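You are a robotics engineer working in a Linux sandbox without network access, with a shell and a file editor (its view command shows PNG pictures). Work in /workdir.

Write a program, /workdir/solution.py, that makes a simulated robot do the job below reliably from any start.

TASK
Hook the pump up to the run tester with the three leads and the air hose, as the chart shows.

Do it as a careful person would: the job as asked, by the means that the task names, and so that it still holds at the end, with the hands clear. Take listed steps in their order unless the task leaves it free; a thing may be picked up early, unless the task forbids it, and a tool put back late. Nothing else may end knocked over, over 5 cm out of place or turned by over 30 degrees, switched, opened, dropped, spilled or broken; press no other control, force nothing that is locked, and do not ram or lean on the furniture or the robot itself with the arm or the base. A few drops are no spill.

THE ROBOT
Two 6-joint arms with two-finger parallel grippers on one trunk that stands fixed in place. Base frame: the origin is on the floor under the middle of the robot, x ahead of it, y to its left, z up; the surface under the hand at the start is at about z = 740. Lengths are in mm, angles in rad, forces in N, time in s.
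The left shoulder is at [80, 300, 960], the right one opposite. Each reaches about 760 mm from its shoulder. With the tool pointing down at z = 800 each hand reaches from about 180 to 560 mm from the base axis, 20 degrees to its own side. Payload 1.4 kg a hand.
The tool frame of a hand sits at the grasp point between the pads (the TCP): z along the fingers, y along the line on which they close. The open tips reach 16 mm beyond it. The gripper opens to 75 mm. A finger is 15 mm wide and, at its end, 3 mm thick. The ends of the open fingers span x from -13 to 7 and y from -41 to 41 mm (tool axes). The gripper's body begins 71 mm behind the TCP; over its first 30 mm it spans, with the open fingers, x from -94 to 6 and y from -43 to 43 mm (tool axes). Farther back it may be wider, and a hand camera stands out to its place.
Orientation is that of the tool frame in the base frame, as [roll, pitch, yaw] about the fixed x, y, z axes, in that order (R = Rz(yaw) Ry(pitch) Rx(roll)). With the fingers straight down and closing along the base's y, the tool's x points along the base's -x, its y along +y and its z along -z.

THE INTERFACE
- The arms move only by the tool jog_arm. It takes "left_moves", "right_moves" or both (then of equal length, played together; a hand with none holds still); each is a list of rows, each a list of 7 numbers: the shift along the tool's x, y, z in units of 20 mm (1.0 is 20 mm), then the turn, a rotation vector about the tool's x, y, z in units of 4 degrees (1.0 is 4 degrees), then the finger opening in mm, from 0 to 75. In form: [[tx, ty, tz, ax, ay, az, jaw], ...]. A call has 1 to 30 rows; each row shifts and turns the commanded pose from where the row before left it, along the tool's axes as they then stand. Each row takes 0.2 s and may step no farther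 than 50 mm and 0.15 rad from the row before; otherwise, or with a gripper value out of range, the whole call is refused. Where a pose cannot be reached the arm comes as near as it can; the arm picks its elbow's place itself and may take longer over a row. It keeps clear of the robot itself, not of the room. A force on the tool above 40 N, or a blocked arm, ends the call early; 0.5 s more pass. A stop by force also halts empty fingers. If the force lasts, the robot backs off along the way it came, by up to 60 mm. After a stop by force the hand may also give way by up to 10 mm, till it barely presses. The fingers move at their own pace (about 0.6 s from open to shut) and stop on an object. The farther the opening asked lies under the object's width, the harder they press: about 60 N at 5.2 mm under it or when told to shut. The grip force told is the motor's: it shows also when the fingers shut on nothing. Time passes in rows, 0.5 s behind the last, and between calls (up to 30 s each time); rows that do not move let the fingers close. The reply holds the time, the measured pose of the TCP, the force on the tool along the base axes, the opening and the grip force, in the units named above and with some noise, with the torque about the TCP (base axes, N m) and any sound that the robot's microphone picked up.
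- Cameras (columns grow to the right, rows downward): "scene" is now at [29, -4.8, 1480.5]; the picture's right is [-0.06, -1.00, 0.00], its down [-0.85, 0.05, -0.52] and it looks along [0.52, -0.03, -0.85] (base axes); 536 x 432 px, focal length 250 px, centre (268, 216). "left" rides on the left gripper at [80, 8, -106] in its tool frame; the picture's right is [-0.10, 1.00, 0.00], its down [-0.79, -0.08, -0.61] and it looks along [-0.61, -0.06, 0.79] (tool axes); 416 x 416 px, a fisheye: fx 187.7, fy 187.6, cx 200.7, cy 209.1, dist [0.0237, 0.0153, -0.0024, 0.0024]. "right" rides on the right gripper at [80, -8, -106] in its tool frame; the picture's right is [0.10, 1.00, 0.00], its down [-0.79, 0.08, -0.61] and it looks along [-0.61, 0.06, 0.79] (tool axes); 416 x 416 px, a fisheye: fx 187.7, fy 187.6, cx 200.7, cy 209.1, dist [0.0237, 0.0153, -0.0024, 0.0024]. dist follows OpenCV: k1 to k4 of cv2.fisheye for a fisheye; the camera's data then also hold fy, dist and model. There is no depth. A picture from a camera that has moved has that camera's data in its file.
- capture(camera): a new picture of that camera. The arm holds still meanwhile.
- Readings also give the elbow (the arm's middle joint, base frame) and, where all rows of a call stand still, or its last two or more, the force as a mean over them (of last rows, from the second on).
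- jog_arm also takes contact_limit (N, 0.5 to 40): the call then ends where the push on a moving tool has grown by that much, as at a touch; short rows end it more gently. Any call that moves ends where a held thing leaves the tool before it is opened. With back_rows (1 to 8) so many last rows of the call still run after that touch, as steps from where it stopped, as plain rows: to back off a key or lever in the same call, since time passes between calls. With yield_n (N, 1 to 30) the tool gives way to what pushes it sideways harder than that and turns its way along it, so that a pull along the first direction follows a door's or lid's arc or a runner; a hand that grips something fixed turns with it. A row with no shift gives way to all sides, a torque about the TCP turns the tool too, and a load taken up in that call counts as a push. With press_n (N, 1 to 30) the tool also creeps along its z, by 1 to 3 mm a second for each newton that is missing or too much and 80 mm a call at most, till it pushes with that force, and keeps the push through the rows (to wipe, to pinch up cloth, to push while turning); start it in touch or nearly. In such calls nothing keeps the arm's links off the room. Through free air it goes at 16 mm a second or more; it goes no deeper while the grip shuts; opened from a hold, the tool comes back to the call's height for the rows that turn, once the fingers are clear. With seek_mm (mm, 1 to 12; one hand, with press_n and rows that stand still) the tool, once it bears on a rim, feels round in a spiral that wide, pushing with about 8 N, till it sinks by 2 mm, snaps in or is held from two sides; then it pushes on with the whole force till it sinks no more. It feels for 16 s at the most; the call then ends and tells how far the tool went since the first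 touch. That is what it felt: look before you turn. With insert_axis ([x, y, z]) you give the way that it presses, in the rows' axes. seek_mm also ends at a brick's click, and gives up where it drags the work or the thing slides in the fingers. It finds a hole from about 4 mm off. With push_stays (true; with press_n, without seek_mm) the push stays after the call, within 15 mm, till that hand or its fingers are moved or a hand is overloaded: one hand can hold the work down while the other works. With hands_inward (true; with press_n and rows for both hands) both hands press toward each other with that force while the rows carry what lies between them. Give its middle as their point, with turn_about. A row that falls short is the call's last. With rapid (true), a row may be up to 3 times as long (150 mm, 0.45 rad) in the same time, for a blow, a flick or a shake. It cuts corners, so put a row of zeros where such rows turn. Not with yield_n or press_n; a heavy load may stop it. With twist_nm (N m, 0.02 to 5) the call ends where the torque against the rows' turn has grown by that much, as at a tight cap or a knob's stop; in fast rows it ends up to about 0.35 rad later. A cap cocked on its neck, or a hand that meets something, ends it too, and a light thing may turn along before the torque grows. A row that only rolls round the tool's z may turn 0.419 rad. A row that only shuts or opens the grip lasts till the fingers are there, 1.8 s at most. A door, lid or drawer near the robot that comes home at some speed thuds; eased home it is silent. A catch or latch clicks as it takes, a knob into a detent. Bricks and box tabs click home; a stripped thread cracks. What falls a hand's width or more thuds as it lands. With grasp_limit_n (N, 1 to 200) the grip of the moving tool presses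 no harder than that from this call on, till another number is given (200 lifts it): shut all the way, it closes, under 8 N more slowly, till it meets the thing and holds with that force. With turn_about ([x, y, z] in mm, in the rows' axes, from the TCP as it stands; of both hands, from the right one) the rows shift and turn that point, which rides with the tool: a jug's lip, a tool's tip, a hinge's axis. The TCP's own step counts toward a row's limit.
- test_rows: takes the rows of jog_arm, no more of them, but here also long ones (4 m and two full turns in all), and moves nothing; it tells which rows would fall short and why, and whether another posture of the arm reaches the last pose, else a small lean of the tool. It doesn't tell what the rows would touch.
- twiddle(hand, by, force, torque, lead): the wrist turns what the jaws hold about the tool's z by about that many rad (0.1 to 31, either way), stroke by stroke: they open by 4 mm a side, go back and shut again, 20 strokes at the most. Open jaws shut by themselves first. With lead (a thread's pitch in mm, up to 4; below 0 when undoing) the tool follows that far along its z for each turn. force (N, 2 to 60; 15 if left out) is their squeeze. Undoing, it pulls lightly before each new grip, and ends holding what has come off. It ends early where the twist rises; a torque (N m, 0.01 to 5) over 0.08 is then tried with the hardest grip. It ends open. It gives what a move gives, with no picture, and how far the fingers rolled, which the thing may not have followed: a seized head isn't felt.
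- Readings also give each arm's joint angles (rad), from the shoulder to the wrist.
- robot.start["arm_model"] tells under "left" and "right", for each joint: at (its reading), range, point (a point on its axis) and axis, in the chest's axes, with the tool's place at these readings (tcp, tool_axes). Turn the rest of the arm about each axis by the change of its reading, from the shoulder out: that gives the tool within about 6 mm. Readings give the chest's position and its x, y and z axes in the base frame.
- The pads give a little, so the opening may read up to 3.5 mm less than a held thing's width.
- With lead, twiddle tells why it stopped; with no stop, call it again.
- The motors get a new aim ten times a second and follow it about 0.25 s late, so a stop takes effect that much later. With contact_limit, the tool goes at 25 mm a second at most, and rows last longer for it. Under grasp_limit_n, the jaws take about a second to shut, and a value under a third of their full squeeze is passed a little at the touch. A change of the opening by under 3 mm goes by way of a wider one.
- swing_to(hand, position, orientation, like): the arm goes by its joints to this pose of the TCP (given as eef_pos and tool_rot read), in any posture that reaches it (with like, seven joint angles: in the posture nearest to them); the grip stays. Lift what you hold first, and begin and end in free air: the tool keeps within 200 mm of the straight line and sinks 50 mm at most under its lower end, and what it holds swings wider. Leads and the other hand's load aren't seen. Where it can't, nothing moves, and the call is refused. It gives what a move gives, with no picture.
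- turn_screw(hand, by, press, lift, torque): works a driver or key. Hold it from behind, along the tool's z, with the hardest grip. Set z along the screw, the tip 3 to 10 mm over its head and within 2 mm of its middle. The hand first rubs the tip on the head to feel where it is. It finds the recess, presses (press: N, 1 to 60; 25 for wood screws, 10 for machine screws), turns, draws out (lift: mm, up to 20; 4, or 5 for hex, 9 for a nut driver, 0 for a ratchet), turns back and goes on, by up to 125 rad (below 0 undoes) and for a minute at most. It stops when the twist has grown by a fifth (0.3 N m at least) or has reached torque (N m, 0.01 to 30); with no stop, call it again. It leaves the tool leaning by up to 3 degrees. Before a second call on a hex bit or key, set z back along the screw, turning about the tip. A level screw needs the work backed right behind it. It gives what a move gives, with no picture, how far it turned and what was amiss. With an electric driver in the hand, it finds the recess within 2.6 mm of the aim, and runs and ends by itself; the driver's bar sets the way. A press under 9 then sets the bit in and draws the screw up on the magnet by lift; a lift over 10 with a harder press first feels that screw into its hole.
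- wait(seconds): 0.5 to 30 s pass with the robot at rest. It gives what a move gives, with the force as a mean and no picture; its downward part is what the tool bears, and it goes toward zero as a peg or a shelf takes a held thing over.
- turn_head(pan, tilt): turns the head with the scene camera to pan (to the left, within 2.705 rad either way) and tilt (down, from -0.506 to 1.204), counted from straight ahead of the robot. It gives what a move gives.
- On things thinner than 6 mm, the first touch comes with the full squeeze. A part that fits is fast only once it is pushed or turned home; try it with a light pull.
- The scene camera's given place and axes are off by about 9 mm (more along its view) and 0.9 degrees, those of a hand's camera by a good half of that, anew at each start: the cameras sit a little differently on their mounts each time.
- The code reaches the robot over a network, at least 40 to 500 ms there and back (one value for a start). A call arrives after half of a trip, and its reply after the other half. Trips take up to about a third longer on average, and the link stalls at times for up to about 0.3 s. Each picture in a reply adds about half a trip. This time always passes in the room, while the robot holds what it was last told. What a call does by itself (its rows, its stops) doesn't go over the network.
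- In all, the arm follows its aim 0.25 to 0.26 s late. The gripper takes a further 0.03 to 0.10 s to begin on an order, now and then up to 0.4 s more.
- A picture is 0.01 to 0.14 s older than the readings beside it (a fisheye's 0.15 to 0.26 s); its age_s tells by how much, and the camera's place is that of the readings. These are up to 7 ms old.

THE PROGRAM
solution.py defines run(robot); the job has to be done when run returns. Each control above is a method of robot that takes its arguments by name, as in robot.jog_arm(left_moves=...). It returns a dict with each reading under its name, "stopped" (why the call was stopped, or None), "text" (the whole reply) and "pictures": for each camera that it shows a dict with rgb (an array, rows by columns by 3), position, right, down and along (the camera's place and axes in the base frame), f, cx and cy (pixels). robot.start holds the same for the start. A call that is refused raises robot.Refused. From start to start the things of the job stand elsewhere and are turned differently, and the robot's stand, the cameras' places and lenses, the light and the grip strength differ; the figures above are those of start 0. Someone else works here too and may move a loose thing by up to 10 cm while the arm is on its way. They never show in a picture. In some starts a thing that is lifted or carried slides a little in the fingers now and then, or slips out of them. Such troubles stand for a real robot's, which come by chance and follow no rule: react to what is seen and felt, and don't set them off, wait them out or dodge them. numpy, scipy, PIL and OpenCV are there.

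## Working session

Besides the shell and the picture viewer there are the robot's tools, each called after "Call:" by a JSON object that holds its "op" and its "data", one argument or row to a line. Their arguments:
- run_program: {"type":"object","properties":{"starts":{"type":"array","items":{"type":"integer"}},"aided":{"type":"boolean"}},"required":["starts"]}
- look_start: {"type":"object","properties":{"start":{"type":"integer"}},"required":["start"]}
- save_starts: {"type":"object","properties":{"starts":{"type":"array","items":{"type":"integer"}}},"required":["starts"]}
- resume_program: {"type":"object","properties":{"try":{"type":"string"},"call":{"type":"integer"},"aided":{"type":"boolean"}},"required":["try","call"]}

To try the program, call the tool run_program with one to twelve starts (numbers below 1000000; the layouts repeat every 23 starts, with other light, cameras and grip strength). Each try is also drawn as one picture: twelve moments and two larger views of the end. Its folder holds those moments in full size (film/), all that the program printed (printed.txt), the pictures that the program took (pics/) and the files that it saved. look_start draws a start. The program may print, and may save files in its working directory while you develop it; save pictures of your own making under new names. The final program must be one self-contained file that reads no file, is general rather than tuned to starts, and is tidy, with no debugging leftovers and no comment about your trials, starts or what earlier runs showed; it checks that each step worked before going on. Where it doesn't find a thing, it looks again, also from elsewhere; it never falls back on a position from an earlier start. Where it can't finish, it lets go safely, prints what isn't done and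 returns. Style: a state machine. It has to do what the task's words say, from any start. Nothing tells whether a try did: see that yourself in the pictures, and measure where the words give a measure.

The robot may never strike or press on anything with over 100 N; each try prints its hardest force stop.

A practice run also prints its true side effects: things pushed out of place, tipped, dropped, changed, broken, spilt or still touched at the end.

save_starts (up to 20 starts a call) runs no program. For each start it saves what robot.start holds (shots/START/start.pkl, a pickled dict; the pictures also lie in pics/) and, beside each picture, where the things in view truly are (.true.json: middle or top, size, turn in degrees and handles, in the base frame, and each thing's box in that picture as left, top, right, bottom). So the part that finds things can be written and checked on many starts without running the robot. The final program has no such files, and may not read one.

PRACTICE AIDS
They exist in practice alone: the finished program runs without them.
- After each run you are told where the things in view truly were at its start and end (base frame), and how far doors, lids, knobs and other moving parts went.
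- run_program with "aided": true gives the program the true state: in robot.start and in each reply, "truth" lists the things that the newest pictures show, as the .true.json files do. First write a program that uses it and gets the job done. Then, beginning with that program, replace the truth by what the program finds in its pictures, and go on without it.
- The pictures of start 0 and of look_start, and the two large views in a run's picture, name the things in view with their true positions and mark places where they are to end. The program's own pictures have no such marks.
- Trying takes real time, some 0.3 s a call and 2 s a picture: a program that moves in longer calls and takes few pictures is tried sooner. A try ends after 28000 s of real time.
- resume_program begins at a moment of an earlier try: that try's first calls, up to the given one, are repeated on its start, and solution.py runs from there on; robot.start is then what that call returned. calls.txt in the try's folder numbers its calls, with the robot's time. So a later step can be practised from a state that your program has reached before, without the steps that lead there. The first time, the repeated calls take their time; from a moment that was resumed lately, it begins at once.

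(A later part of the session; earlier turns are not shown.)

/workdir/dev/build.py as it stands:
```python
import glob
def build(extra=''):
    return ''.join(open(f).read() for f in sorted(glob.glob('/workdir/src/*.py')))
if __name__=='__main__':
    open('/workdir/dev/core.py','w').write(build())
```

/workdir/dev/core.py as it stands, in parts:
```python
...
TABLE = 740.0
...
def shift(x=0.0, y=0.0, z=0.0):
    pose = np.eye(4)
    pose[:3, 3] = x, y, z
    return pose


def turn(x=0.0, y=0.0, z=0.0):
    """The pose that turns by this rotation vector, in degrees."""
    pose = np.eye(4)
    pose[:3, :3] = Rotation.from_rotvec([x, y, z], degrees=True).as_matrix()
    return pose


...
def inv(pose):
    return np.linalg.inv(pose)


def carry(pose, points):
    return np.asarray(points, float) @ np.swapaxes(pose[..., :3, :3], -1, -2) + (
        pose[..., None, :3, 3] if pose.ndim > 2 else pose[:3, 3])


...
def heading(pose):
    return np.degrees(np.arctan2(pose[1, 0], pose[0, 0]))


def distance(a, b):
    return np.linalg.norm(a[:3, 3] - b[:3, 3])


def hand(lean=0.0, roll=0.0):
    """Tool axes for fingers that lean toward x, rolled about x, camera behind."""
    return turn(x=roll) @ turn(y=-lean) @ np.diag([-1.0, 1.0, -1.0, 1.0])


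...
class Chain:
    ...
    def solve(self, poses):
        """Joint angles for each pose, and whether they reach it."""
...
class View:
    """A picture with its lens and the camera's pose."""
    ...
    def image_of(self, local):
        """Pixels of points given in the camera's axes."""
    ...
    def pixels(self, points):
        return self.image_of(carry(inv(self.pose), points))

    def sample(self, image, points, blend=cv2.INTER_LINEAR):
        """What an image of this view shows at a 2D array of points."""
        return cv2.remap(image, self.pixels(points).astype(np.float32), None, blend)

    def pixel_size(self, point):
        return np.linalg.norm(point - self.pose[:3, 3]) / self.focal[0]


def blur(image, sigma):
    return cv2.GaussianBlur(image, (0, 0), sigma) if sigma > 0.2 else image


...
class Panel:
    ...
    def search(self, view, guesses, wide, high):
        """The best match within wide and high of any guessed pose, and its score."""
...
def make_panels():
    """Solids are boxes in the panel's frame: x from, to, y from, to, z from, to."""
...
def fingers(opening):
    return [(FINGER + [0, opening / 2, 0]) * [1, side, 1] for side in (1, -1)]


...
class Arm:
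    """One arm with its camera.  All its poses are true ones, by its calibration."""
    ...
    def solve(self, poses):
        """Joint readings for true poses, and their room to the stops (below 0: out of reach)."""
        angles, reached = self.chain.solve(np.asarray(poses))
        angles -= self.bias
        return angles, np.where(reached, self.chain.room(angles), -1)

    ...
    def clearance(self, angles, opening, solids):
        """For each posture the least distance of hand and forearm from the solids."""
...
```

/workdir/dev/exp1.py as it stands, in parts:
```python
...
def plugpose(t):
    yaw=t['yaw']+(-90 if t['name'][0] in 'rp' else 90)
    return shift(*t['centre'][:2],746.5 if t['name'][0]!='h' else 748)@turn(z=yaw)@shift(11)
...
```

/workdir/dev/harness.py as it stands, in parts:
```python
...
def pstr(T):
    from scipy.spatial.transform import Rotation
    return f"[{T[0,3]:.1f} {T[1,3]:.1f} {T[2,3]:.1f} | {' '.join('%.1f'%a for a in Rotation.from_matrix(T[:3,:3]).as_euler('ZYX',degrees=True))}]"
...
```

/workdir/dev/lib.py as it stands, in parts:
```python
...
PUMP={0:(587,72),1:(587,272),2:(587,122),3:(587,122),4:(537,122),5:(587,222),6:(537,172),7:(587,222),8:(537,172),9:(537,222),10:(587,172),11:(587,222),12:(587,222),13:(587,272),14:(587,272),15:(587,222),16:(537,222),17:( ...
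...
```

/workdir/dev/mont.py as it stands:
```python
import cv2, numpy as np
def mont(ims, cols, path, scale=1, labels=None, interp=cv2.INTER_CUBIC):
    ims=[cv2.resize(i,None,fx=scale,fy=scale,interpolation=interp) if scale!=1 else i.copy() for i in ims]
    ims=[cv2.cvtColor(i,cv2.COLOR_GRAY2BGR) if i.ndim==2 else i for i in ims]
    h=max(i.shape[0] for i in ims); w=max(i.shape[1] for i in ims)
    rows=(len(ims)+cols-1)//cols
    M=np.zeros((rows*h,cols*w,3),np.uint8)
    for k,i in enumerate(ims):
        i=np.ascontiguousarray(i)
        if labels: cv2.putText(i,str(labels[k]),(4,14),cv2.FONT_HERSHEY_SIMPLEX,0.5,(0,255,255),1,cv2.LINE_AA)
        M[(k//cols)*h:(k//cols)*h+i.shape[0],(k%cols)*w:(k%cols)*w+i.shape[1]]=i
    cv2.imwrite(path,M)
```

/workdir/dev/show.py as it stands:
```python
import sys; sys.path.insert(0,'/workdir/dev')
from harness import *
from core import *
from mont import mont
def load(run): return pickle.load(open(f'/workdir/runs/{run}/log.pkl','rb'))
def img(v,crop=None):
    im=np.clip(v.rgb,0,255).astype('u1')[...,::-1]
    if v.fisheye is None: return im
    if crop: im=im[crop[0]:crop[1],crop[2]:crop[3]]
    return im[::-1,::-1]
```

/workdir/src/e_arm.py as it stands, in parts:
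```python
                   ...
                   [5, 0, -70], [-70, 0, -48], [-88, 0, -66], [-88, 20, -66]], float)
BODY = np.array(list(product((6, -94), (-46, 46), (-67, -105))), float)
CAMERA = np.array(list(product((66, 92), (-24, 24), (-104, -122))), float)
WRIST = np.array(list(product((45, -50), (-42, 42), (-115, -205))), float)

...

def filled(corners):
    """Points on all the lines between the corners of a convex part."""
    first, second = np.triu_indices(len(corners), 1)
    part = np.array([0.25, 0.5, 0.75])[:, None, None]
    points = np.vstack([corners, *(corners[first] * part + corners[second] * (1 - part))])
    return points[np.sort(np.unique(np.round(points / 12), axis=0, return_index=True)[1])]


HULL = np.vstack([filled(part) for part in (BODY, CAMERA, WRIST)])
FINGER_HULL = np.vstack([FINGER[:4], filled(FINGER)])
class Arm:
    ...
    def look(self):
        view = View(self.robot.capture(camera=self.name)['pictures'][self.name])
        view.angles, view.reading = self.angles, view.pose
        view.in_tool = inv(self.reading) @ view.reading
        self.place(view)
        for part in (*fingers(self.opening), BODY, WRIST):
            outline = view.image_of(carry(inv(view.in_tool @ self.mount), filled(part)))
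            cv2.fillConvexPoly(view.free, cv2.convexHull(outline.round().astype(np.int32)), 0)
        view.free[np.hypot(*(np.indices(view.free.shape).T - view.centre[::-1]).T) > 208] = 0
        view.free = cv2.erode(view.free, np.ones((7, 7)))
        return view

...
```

View /workdir/v/a.png

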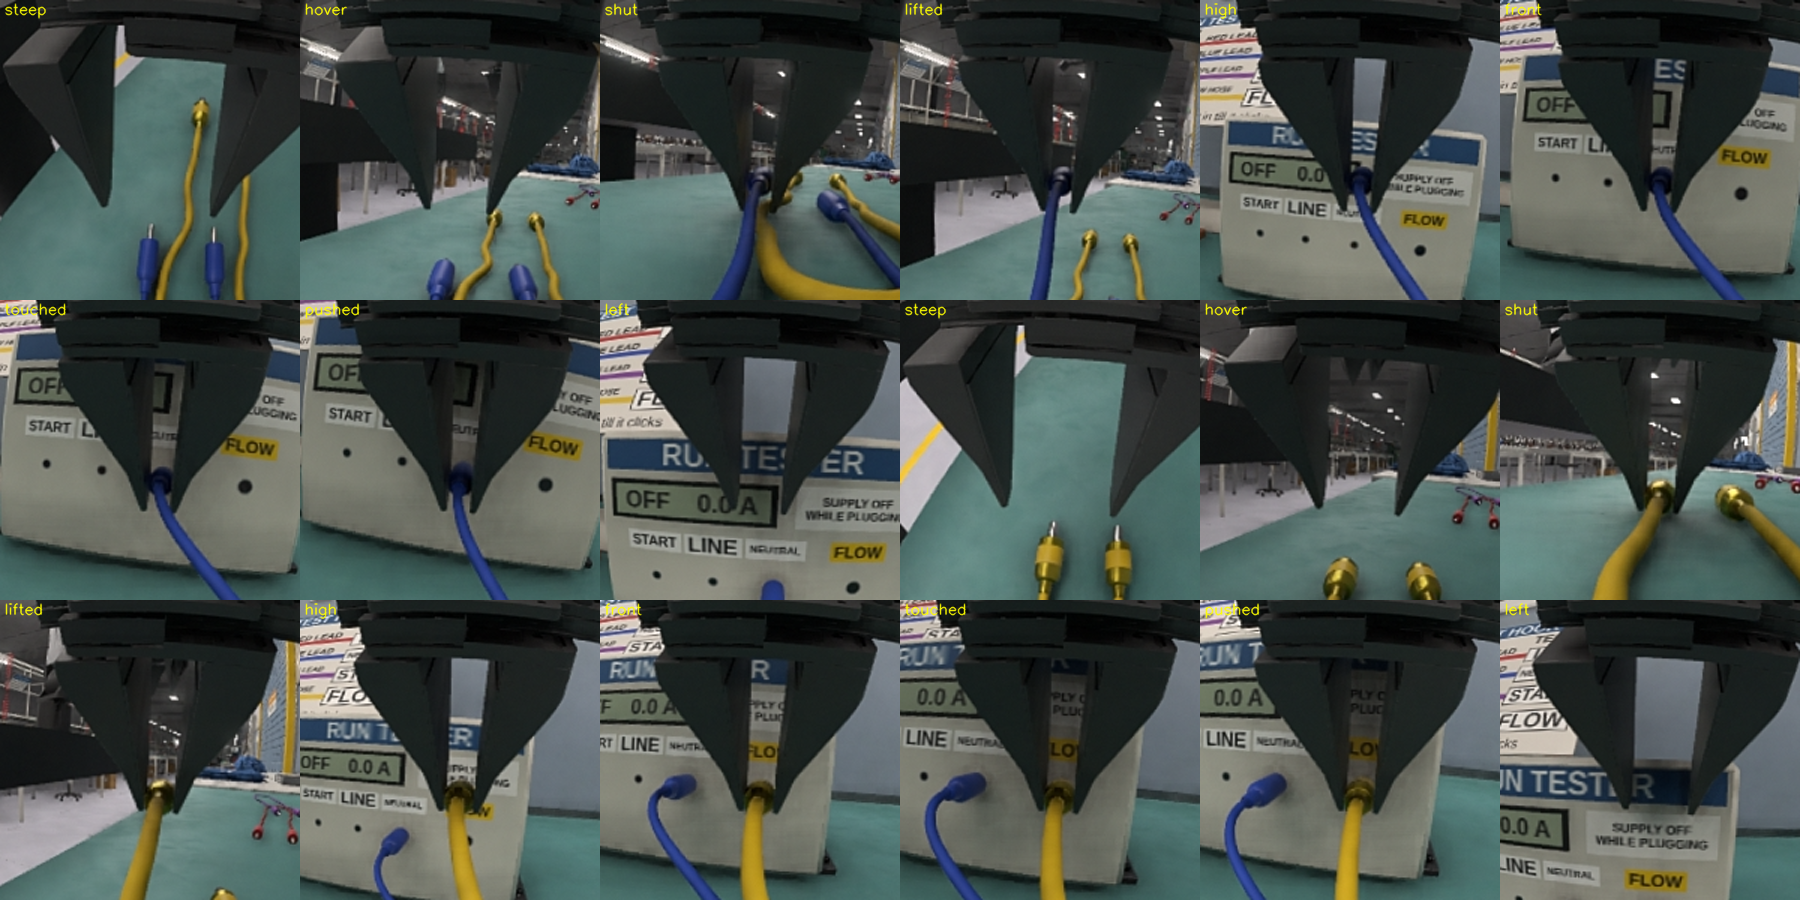

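```bash
cd /workdir/dev; cat > t14.py <<'E'
from show import *
import glob,json
np.set_printoptions(precision=2)
def plane(c,r,res,z=746.):
    X,Y=np.meshgrid(np.arange(c[0]+r,c[0]-r,-res),np.arange(c[1]+r,c[1]-r,-res),indexing='ij'); return np.stack([X,Y,0*X+z],-1)
cols={'r':(0,0,255),'b':(255,80,0),'p':(255,0,255),'h':(0,220,255)}
ims={k:np.zeros((600,700,3),'u1') for k in('scene','hand')}
for f in sorted(glob.glob('../runs/00[47]_*/log.pkl')):
    i=int(f.split('start')[1].split('/')[0]); L=pickle.load(open(f,'rb'))
    sc=[e for e in L if e['cam']=='scene'][0]; tr=[t for t in sc['truth'] if 'plug' in t['name']]
    for e in [sc]+[e for e in L if e['tag']=='jaw'][2::3]:
        v=View(e['pic']); k='scene' if e is sc else 'hand'
        a=v.sample(v.rgb,plane((380,0),130,4)).reshape(-1,3); mat=np.median(a[a[:,1]>1.25*a[:,0]],0)
        if i in (0,3,6,7,13): print(i,k,mat)
        for t in tr:
            if k=='hand' and (e['cam']=='left')!=(t['name'][0] in 'rp'): continue
            p=v.sample(v.rgb,plane(t['centre'],28,1.5)).reshape(-1,3)/mat*[65,120,115]
            m=p.mean(1)+15; x=(p[:,0]-p[:,1])/m; y=(p[:,2]-p[:,1])/m
            for u,w in zip(x,y):
                u=int(200+u*200); w=int(280-w*200)
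                if 0<=u<700 and 0<=w<600: ims[k][w,u]=cols[t['name'][0]]
for im in ims.values():
    for g in range(0,700,100): im[:,g]|=40
    for g in range(80,600,100): im[g]|=40
    im[280]|=100; im[:,200]|=100
mont(list(ims.values()),2,'../v/a.png')
E
python3 t14.py
```

```text
3 scene [57.95 91.   88.64]
6 scene [60.5  90.3  83.22]
7 scene [61.06 93.59 91.15]
0 scene [59.72 98.23 98.25]
0 hand [ 65.45 100.73  99.84]
0 hand [60.22 94.01 93.02]
13 scene [ 74.   107.97  98.59]
13 hand [ 71.19 104.79  98.8 ]
13 hand [66.79 97.05 91.94]
3 scene [57.96 91.   88.65]
3 hand [58.29 92.53 91.64]
3 hand [ 69.21 102.46  99.7 ]
7 scene [61.07 93.57 91.16]
7 hand [56.33 87.56 86.16]
7 hand [45.56 75.02 75.12]
```

View /workdir/v/a.png

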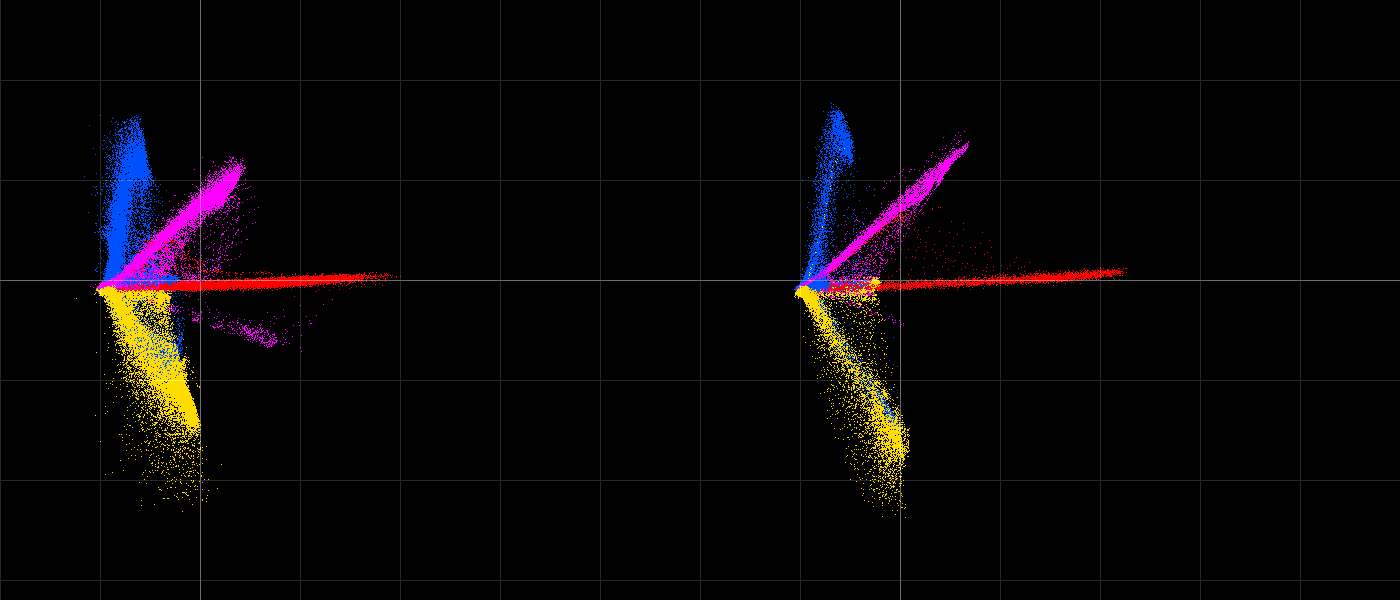

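```bash
cd /workdir && cat > src/d_plugs.py <<'E'


# -------------------------------------------------------------------- leads

PIN = 14.0
MAT = np.array([65, 120, 115], np.float32)
MAT_HUE = np.array([-0.478, -0.043], np.float32)


@dataclass(eq=False)
class Lead:
    """A lead or hose: its hue beside the mat's, its plugs' outline and its two sockets."""
    name: str
    hue: tuple
    outline: tuple
    labels: tuple
    plugged: set = field(default_factory=set)
    setbacks: int = 0

    @property
    def radius(self):
        return max(self.outline[1])

    def tint(self, hues):
        """From 0 to 1: how much of this lead's colour each pixel holds."""
        ratio = (hues[..., 0] + 1j * hues[..., 1]) / complex(*self.hue)
        share = np.clip(1.5 * ratio.real - 0.25, 0, 1) * np.clip(2.2 - np.abs(np.angle(ratio)) / 0.17, 0, 1)
        return share.astype(np.float32)


def make_leads():
    """The chart.  An outline is the radius at distances behind the shoulder."""
    banana = (0, 24, 28, 36, 38), (6.5, 6.5, 3, 3, 2)
    coupling = (0, 4, 5, 17, 18, 24, 27, 36), (6.5, 6.5, 8, 8, 6.5, 6.5, 4, 3.5)
    return [Lead('red lead', (1.35, 0.07), banana, ('U1', 'LINE')),
            Lead('blue lead', (0.19, 0.76), banana, ('U2', 'NEUTRAL')),
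            Lead('purple lead', (0.68, 0.6), banana, ('Z2', 'START')),
            Lead('air hose', (0.41, -0.72), coupling, ('OUT', 'FLOW'))]


def hues_of(rgb):
    """Each pixel's colour, less its brightness, counted from the mat's."""
    return (rgb[..., [0, 2]] - rgb[..., 1:2]) / (rgb.mean(-1, keepdims=True) + 15) - MAT_HUE


def corners(box):
    return np.array(list(product(*np.reshape(box, (3, 2)))), float)


def filled(vertices):
    """Points on all the lines between the corners of a convex part."""
    first, second = np.triu_indices(len(vertices), 1)
    part = np.array([0.25, 0.5, 0.75])[:, None, None]
    points = np.vstack([vertices, *(vertices[first] * part + vertices[second] * (1 - part))])
    return points[np.sort(np.unique(np.round(points / 12), axis=0, return_index=True)[1])]


def blot(mask, pixels):
    cv2.fillConvexPoly(mask, cv2.convexHull(pixels.round().astype(np.int32)), 0)


class Ground:
    """A piece of the table as a view shows it, seen from above at 1 px a mm."""

    def __init__(self, view, low, high, solids):
        self.view, self.low = view, np.round(low)
        y, x = np.mgrid[0:int(high[1] - low[1]), 0:int(high[0] - low[0])]
        points = np.stack([x + self.low[0], y + self.low[1], np.full(x.shape, TABLE + 7)], -1)
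        rgb = np.maximum(view.sample(view.rgb, points, cv2.INTER_CUBIC), 0)
        self.seen = view.sample(view.free, points) > 0.99
        green = self.seen & (rgb[..., 1] > 1.3 * rgb[..., 0]) & (np.abs(rgb[..., 2] / (rgb[..., 1] + 1) - 0.96) < 0.2)
        self.balance = MAT / np.median(rgb[green], 0) if green.sum() > 500 else np.ones(3, np.float32)
        rgb *= self.balance
        self.hues = hues_of(rgb)
        self.metal = np.clip((rgb.min(2) - 75) / 50, 0, 1)
        self.things = (blur(np.linalg.norm(self.hues, axis=2), 1) > 0.17).astype(np.float32)
        self.open = np.ones(view.free.shape, np.float32)
        for frame, boxes in solids:
            for box in boxes:
                blot(self.open, view.pixels(carry(frame, filled(corners(box)))))
        self.open = blur(view.sample(self.open, points), 7)

    def at(self, image, points, beyond=0.0):
        """What a map holds at a 2D array of points."""
        return cv2.remap(image, (points[..., :2] - self.low).astype(np.float32), None, cv2.INTER_LINEAR,
                         borderValue=beyond)

    def space(self, lead=None):
        """The distance from the nearest thing, leaving out a lead."""
        taken = self.things > 0.5
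        if lead:
            taken &= cv2.dilate(lead.tint(self.hues), np.ones((9, 9))) < 0.2
        return cv2.distanceTransform((~taken & self.seen).astype(np.uint8), cv2.DIST_L2, 5)

    def plugs(self, lead):
        """The lead's plugs that lie here, as (score, pose), the best first."""
        tint = lead.tint(self.hues)
        smooth = blur(tint, 4.5)
        peaks = (smooth == cv2.dilate(smooth, np.ones((15, 15)))) & (smooth > 0.33) & (self.open > 0.25)
        found = []
        for row, column in sorted(np.argwhere(peaks), key=lambda peak: -smooth[tuple(peak)])[:25]:
            found.append(self.fit_plug(lead, tint, self.low + [column, row]))
        kept = []
        for score, pose in sorted(found, key=lambda plug: -plug[0]):
            if score > 0.45 and all(distance(pose @ shift(-12), other @ shift(-12)) > 11 for _, other in kept):
                kept.append((score, pose))
        return kept

    def fit_plug(self, lead, tint, middle):
        across, along = np.mgrid[-12:12.1:1.5, -42:16.1:1.5]
        soft = np.hypot(0.55 * self.view.pixel_size(np.r_[middle, TABLE]), 0.5) / 1.5
        radius = np.interp(-along, *lead.outline)
        body = blur(np.clip((radius - np.abs(across)) / 1.5 + 0.5, 0, 1) * np.clip(0.5 - along / 1.5, 0, 1), soft).ravel()
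        pin = blur(((np.abs(across) < 2.5) & (along > 1) & (along < PIN)).astype(float), soft).ravel()
        pin = pin / pin.sum() - (along.ravel() > 0) / (along > 0).sum()
        weights = np.where((np.abs(across) > lead.radius + 1) | (along < -36), 0.45, 1).ravel()
        local = (along + 12 + 1j * across).ravel()
        place, angle = complex(*middle), 0.0
        for reach, angles in ((5, np.arange(0, 360, 15)), (2.4, np.arange(-9, 10, 3)), (0.8, np.arange(-3, 4))):
            steps = np.linspace(-reach, reach, 5)
            places, angles = (a.ravel() for a in np.meshgrid(place + (steps + 1j * steps[:, None]), angle + angles))
            points = places[:, None] + np.exp(1j * np.radians(angles))[:, None] * local
            points = np.stack([points.real, points.imag], -1)
            scores = (0.85 - (self.at(tint, points) - body) ** 2 @ weights / (body ** 2 @ weights)
                      + np.clip(self.at(self.metal, points) @ pin, 0, 0.5) * 0.5)
            best = scores.argmax()
            place, angle = places[best], angles[best]
        return scores[best], shift(place.real, place.imag, TABLE + lead.radius) @ turn(z=angle) @ shift(12)
E
python3 - <<'E'
s=open('/workdir/src/e_arm.py').read()
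i=s.index('def filled'); j=s.index('HULL = np.vstack')
s=s[:i]+s[j:]
s=s.replace("""            outline = view.image_of(carry(inv(view.in_tool @ self.mount), filled(part)))
            cv2.fillConvexPoly(view.free, cv2.convexHull(outline.round().astype(np.int32)), 0)
""","""            blot(view.free, view.image_of(carry(inv(view.in_tool @ self.mount), filled(part))))
""")
s=s.replace("np.array(list(product((6, -94), (-46, 46), (-67, -105))), float)","corners((-94, 6, -46, 46, -105, -67))").replace("np.array(list(product((66, 92), (-24, 24), (-104, -122))), float)","corners((66, 92, -24, 24, -122, -104))").replace("np.array(list(product((45, -50), (-42, 42), (-115, -205))), float)","corners((-50, 45, -42, 42, -205, -115))")
open('/workdir/src/e_arm.py','w').write(s)
E
python3 dev/build.py; cd dev; cat > t15.py <<'E'
from show import *
import glob
from lib import PUMP
from exp1 import plugpose
P=make_panels(); leads=make_leads(); key={'r':0,'b':1,'p':2,'h':3}
for f in sorted(glob.glob('../runs/00[47]_*/log.pkl')):
    i=int(f.split('start')[1].split('/')[0]); L=pickle.load(open(f,'rb'))
    sc=[e for e in L if e['cam']=='scene'][0]; tr=[t for t in sc['truth'] if 'plug' in t['name']]
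    v=View(sc['pic']); d=[]
    for p,o in zip(P,((-53,48),(-57,-240))):
        s,T=p.search(v,[shift(x,0,TABLE+p.height) for x in range(PUMP[i][0]-100,PUMP[i][0],4)],600,0)
        p.pose=shift(PUMP[i][0]+o[0],PUMP[i][1]+o[1],TABLE+p.height); d.append(p.pose[:3,3]-T[:3,3])
    v.pose=shift(*np.mean(d,0))@v.pose
    t0=time.time(); g=Ground(v,(120,-700),(720,700),[(p.pose,p.solids) for p in P]); out=''
    for k,l in zip('rbph',leads):
        F=g.plugs(l); out+=' | '
        for s,T in F:
            t=min((plugpose(t) for t in tr if t['name'][0]==k),key=lambda U:distance(U,T))
            out+='%.2f:%d/%d '%(s,distance(t,T),heading(inv(t)@T))
    print(i,out,'%.1f'%(time.time()-t0))
L=load('010_start1')
for e in L:
    if e[0] in('steep','hover'):
        c=e[3][:2,3]; g=Ground(e[1],c-110,c+110,[])
        print(e[0],[(l.name,'%.2f'%s,pstr(inv(e[3])@T)) for l in leads for s,T in g.plugs(l)])
E
python3 t15.py
```

```text
1  | 1.02:0/1 0.92:0/1  | 1.00:5/0 0.97:5/0  | 0.97:3/3 0.88:4/1  | 0.99:4/0 0.98:5/2 0.68:98/-2 0.64:240/-180 0.64:84/-180 0.64:168/169 0.63:74/179 0.59:95/3 0.59:142/0 0.58:188/-175 0.54:273/-159 0.54:216/13  1.9
10  | 1.01:12/-1 0.99:13/-1  | 0.95:8/0 0.90:8/0  | 0.96:6/0 0.87:4/-3  | 0.99:10/0 0.93:8/-2 0.63:94/-3 0.63:177/4 0.62:97/174 0.61:54/-3 0.58:280/125 0.58:200/180 0.57:219/10 0.57:144/-13 0.57:181/171 0.55:129/-175 0.54:67/176 0.54:220/-176 0.48:270/-172  1.7
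11  | 0.94:7/2 0.92:7/0  | 1.02:5/-1 0.97:2/0  | 1.06:8/-1 0.89:9/-1  | 0.95:7/-3 0.80:7/4  1.1
12  | 1.06:2/-2 1.03:0/0  | 0.99:4/0 0.97:4/0  | 0.93:3/0 0.92:50/7  | 0.95:5/-1 0.86:4/3 0.53:71/176  1.0
2  | 1.02:1/0 1.01:1/1  | 1.01:4/0 0.79:2/2  | 0.98:5/0 0.81:3/-2  | 0.98:6/-2 0.97:7/0  1.0
3  | 1.00:3/2 0.96:2/0  | 1.05:4/0 1.01:4/0  | 0.99:2/1 0.83:1/1  | 0.83:1/6 0.76:3/2 0.69:83/-179 0.64:71/-1 0.64:182/-175 0.61:206/12 0.57:198/-1 0.55:255/176 0.55:185/10 0.54:264/-158 0.53:48/-1 0.51:154/-3 0.49:266/150  1.6
4  | 1.01:4/0 0.99:4/-1  | 0.97:8/0 0.95:7/2  | 1.05:7/0 0.83:6/0  | 0.85:7/1 0.80:4/-3  1.0
5  | 0.92:2/0 0.85:3/0  | 0.85:3/0 0.80:2/4  | 0.93:3/-1 0.81:4/-2  | 0.93:5/2 0.92:5/1 0.65:227/-179 0.61:85/178 0.61:191/5 0.61:98/3 0.61:162/1 0.59:71/177 0.57:141/178 0.57:152/-14 0.56:269/-151 0.55:155/167 0.52:261/-170  1.5
6  | 1.02:1/0 0.96:2/1  | 0.96:7/0 0.93:4/1  | 0.96:0/0 0.79:1/0  | 0.94:3/1 0.87:6/-1  1.0
7  | 1.05:4/-1 0.98:3/1  | 1.05:5/0 0.98:4/0  | 0.99:2/0 0.89:2/0  | 0.93:5/-4 0.81:5/3  1.1
8  | 0.98:2/0 0.89:1/0  | 0.98:3/1 0.96:3/1  | 0.99:1/-1 0.95:2/-1  | 0.97:4/1 0.94:5/0 0.61:104/177 0.59:52/0 0.59:248/173 0.58:139/0 0.54:102/178 0.54:273/-155 0.54:72/178 0.54:144/-179 0.52:204/11 0.50:171/168 0.50:217/-175 0.50:183/-179  1.7
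9  | 1.04:3/-1 1.03:5/-1  | 1.00:1/0 0.91:0/0  | 1.00:5/-1 0.83:6/-2  | 0.87:1/3 0.81:1/-2 0.59:186/-172 0.48:132/-3  1.2
0  | 1.02:5/0 1.01:5/0  | 1.01:7/2 0.91:7/3  | 0.88:4/4 0.77:5/2  | 1.02:8/2 0.87:7/-1 0.66:205/2 0.66:72/177 0.61:152/-4 0.59:190/-177 0.58:220/13 0.56:63/-178 0.55:259/-167 0.52:111/178 0.51:152/169 0.50:205/-178 0.50:198/9 0.48:96/178 0.48:270/154  1.9
13  | 0.99:0/-1 0.99:2/-1  | 1.00:6/0 0.92:5/-1  | 1.05:3/-1 1.05:2/0  | 0.87:9/-1 0.79:8/-4  1.2
17  | 0.98:5/-2 0.96:7/0  | 0.97:7/-3 0.95:8/-3  | 0.87:9/0 0.83:7/0  | 0.93:5/0 0.91:7/1 0.67:52/-4 0.67:126/-13 0.64:105/-178 0.61:170/-178 0.61:195/9 0.61:46/-1 0.60:32/-2 0.59:173/5 0.54:99/-1 0.51:255/-163 0.50:192/-3 0.47:250/-89  1.8
3  | 1.00:2/0 0.96:2/0  | 1.05:4/0 1.01:4/0  | 0.99:2/0 0.90:1/0  | 0.84:1/6 0.75:2/0 0.68:87/180 0.65:71/-1 0.64:181/-175 0.61:206/12 0.58:198/-1 0.56:253/176 0.54:184/11 0.54:49/-2 0.53:264/-158 0.52:154/-3 0.49:266/149  1.6
7  | 1.06:4/-1 0.98:3/1  | 1.05:5/0 0.98:4/0  | 0.99:2/0 0.89:3/1  | 0.92:5/-4 0.80:5/3 0.48:64/173  1.1
9  | 1.04:3/-1 1.03:5/-1  | 1.00:1/0 0.91:0/0  | 1.00:5/-1 0.83:6/-2  | 0.87:1/3 0.80:1/-2 0.60:186/-172 0.47:71/-3  1.2
steep [('blue lead', '0.94', '[3.4 7.6 0.0 | 1.0 0.0 0.0]'), ('blue lead', '0.92', '[3.7 -38.3 0.0 | 0.0 0.0 0.0]'), ('air hose', '0.52', '[69.3 -69.5 1.5 | -11.0 0.0 0.0]'), ('air hose', '0.48', '[109.1 -28.0 1.5 | -11.0 0.0 0.0]')]
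hover [('blue lead', '0.56', '[-3.2 -36.2 0.0 | -1.0 0.0 0.0]'), ('blue lead', '0.46', '[-34.0 8.7 0.0 | 179.0 0.0 0.0]'), ('air hose', '0.49', '[89.2 -68.1 1.5 | -6.0 0.0 0.0]')]
steep [('air hose', '0.90', '[5.2 -38.3 0.0 | -0.0 0.0 0.0]'), ('air hose', '0.89', '[4.9 8.4 0.0 | -0.0 0.0 0.0]'), ('air hose', '0.50', '[-120.5 -38.9 0.0 | 179.0 0.0 0.0]'), ('air hose', '0.46', '[-113.3 12.6 0.0 | 176.0 0.0 0.0]')]
hover [('blue lead', '0.48', '[-98.5 -91.8 -1.5 | -62.0 0.0 0.0]'), ('air hose', '0.75', '[13.9 8.8 0.0 | 1.0 0.0 0.0]'), ('air hose', '0.67', '[14.8 -40.4 0.0 | -2.0 0.0 0.0]')]
```

```bash
cd /workdir/dev; cat > t14.py <<'E'
from show import *
import glob,json
from lib import PUMP
from exp1 import plugpose
P=make_panels()
def grasp(r,lean,roll,flip,opening):
    R=turn(z=flip)@hand(lean,roll); tip=carry(R,[0,0,16.]); up=(turn(z=flip)@turn(x=roll))[:3,2]
    low=carry(R,np.vstack(fingers(opening)))[:,2].min()
    return shift(*(np.array([-12-tip[0],0,0])+up*(-r-low)/up[2]))@R
for i in range(23):
    class R: start=pickle.load(open(f'../shots/{i}/start.pkl','rb'))
    A=[Arm(R,'left',P[0]),Arm(R,'right',P[1])]
    for p,o in zip(P,((-53,48),(-57,-240))): p.pose=shift(PUMP[i][0]+o[0],PUMP[i][1]+o[1],TABLE+p.height)
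    S=[(p.pose,p.solids) for p in P]
    tr={}
    for f in glob.glob(f'../shots/{i}/pics/*.true.json')+glob.glob(f'../runs/004_start{i}/log.pkl'):
        for t in (json.load(open(f))['things'] if 'json' in f else pickle.load(open(f,'rb'))[0]['truth']):
            if 'plug' in t['name']: tr[tuple(np.round(np.array(t['centre'][:2])/15))]=t
    out=''
    for t in sorted(tr.values(),key=lambda t:t['name']):
        T=plugpose(t); r=T[2,3]-TABLE; best=(-99,)
        opts=list(product((0,20,-20,40),(0,20,-20),(0,180))); G=np.array([T@grasp(r,*o,2*r+7) for o in opts])
        for a in A:
            q,room=a.solve(G); c=np.where(room>.05,a.clearance(q,2*r+7,S),-99); k=c.argmax(); best=max(best,(round(c[k]),a.name[0],opts[k]))
        a=A[t['name'][0] in 'bh']; q,room=a.solve([T@grasp(r,47,0,0,2*r+10)]); direct=room[0]>.08 and a.clearance(q,2*r+10,S)[0]>8
        out+=t['name'][0].upper() if direct else t['name'][0]
        if best[0]<12: out+=f" ({(T@shift(-12))[:2,3].round()-[PUMP[i][0]-57,PUMP[i][1]-240]} {heading(T):.0f} {best}) "
    print(i,out)
E
python3 t14.py
```

```text
0 BBHHPPRR
1 BBHHppRr
2 bb ([-19.  12.] 111 (7, 'r', (40, 20, 180))) HHPPRR
3 bBHhPpRR
4 BBHHPPRR
5 bb ([ -9. -28.] 92 (-5, 'l', (40, 20, 180))) HHPPRR
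6 bbHHPpRR
7 BBhh ([-22. -63.] 101 (8, 'r', (-20, -20, 0))) ppRR
8 bbHhPPRR
9 BBHhpprr
10 BbHHpprr
11 BbHHppRR
12 BBhhprr
13 BBHh ([ -17. -171.] 90 (9, 'r', (40, -20, 0))) pprr
14 bbHHppRR
15 BBHHpprr
16 BBHHPPrr
17 BBHHppRR
18 bbHHpPRR
19 bbHh ([-13. -31.] 90 (-3, 'r', (0, -20, 0))) Pp ([-27. 193.] -97 (7, 'r', (20, -20, 180))) RR
20 bbHhPPRR
21 BBHHpprr
22 bbHhPpRR
```

```bash
cd /workdir/dev; cat > t14.py <<'E'
from show import *
L=load('010_start1'); E=[e for e in L if e[0] in('shut','lifted')][2:4]+[L[0]]
ims=[]
for e in E:
    v=e[1]; im=cv2.resize(np.clip(v.rgb*1.5,0,255).astype('u1')[...,::-1].copy(),None,fx=1.4,fy=1.4)
    for (x,z,c) in ((140,880,(0,0,255)),(140,820,(0,255,0))):
        for y in range(-400,401,100):
            u=(v.pixels([x,y,z])+.5)*1.4; cv2.circle(im,tuple(int(a) for a in u),2,c,-1)
    ims.append(im if v.fisheye is None else im[::-1,::-1])
mont(ims,3,'../v/a.png')
E
python3 t14.py
```

```text
(no output)
```

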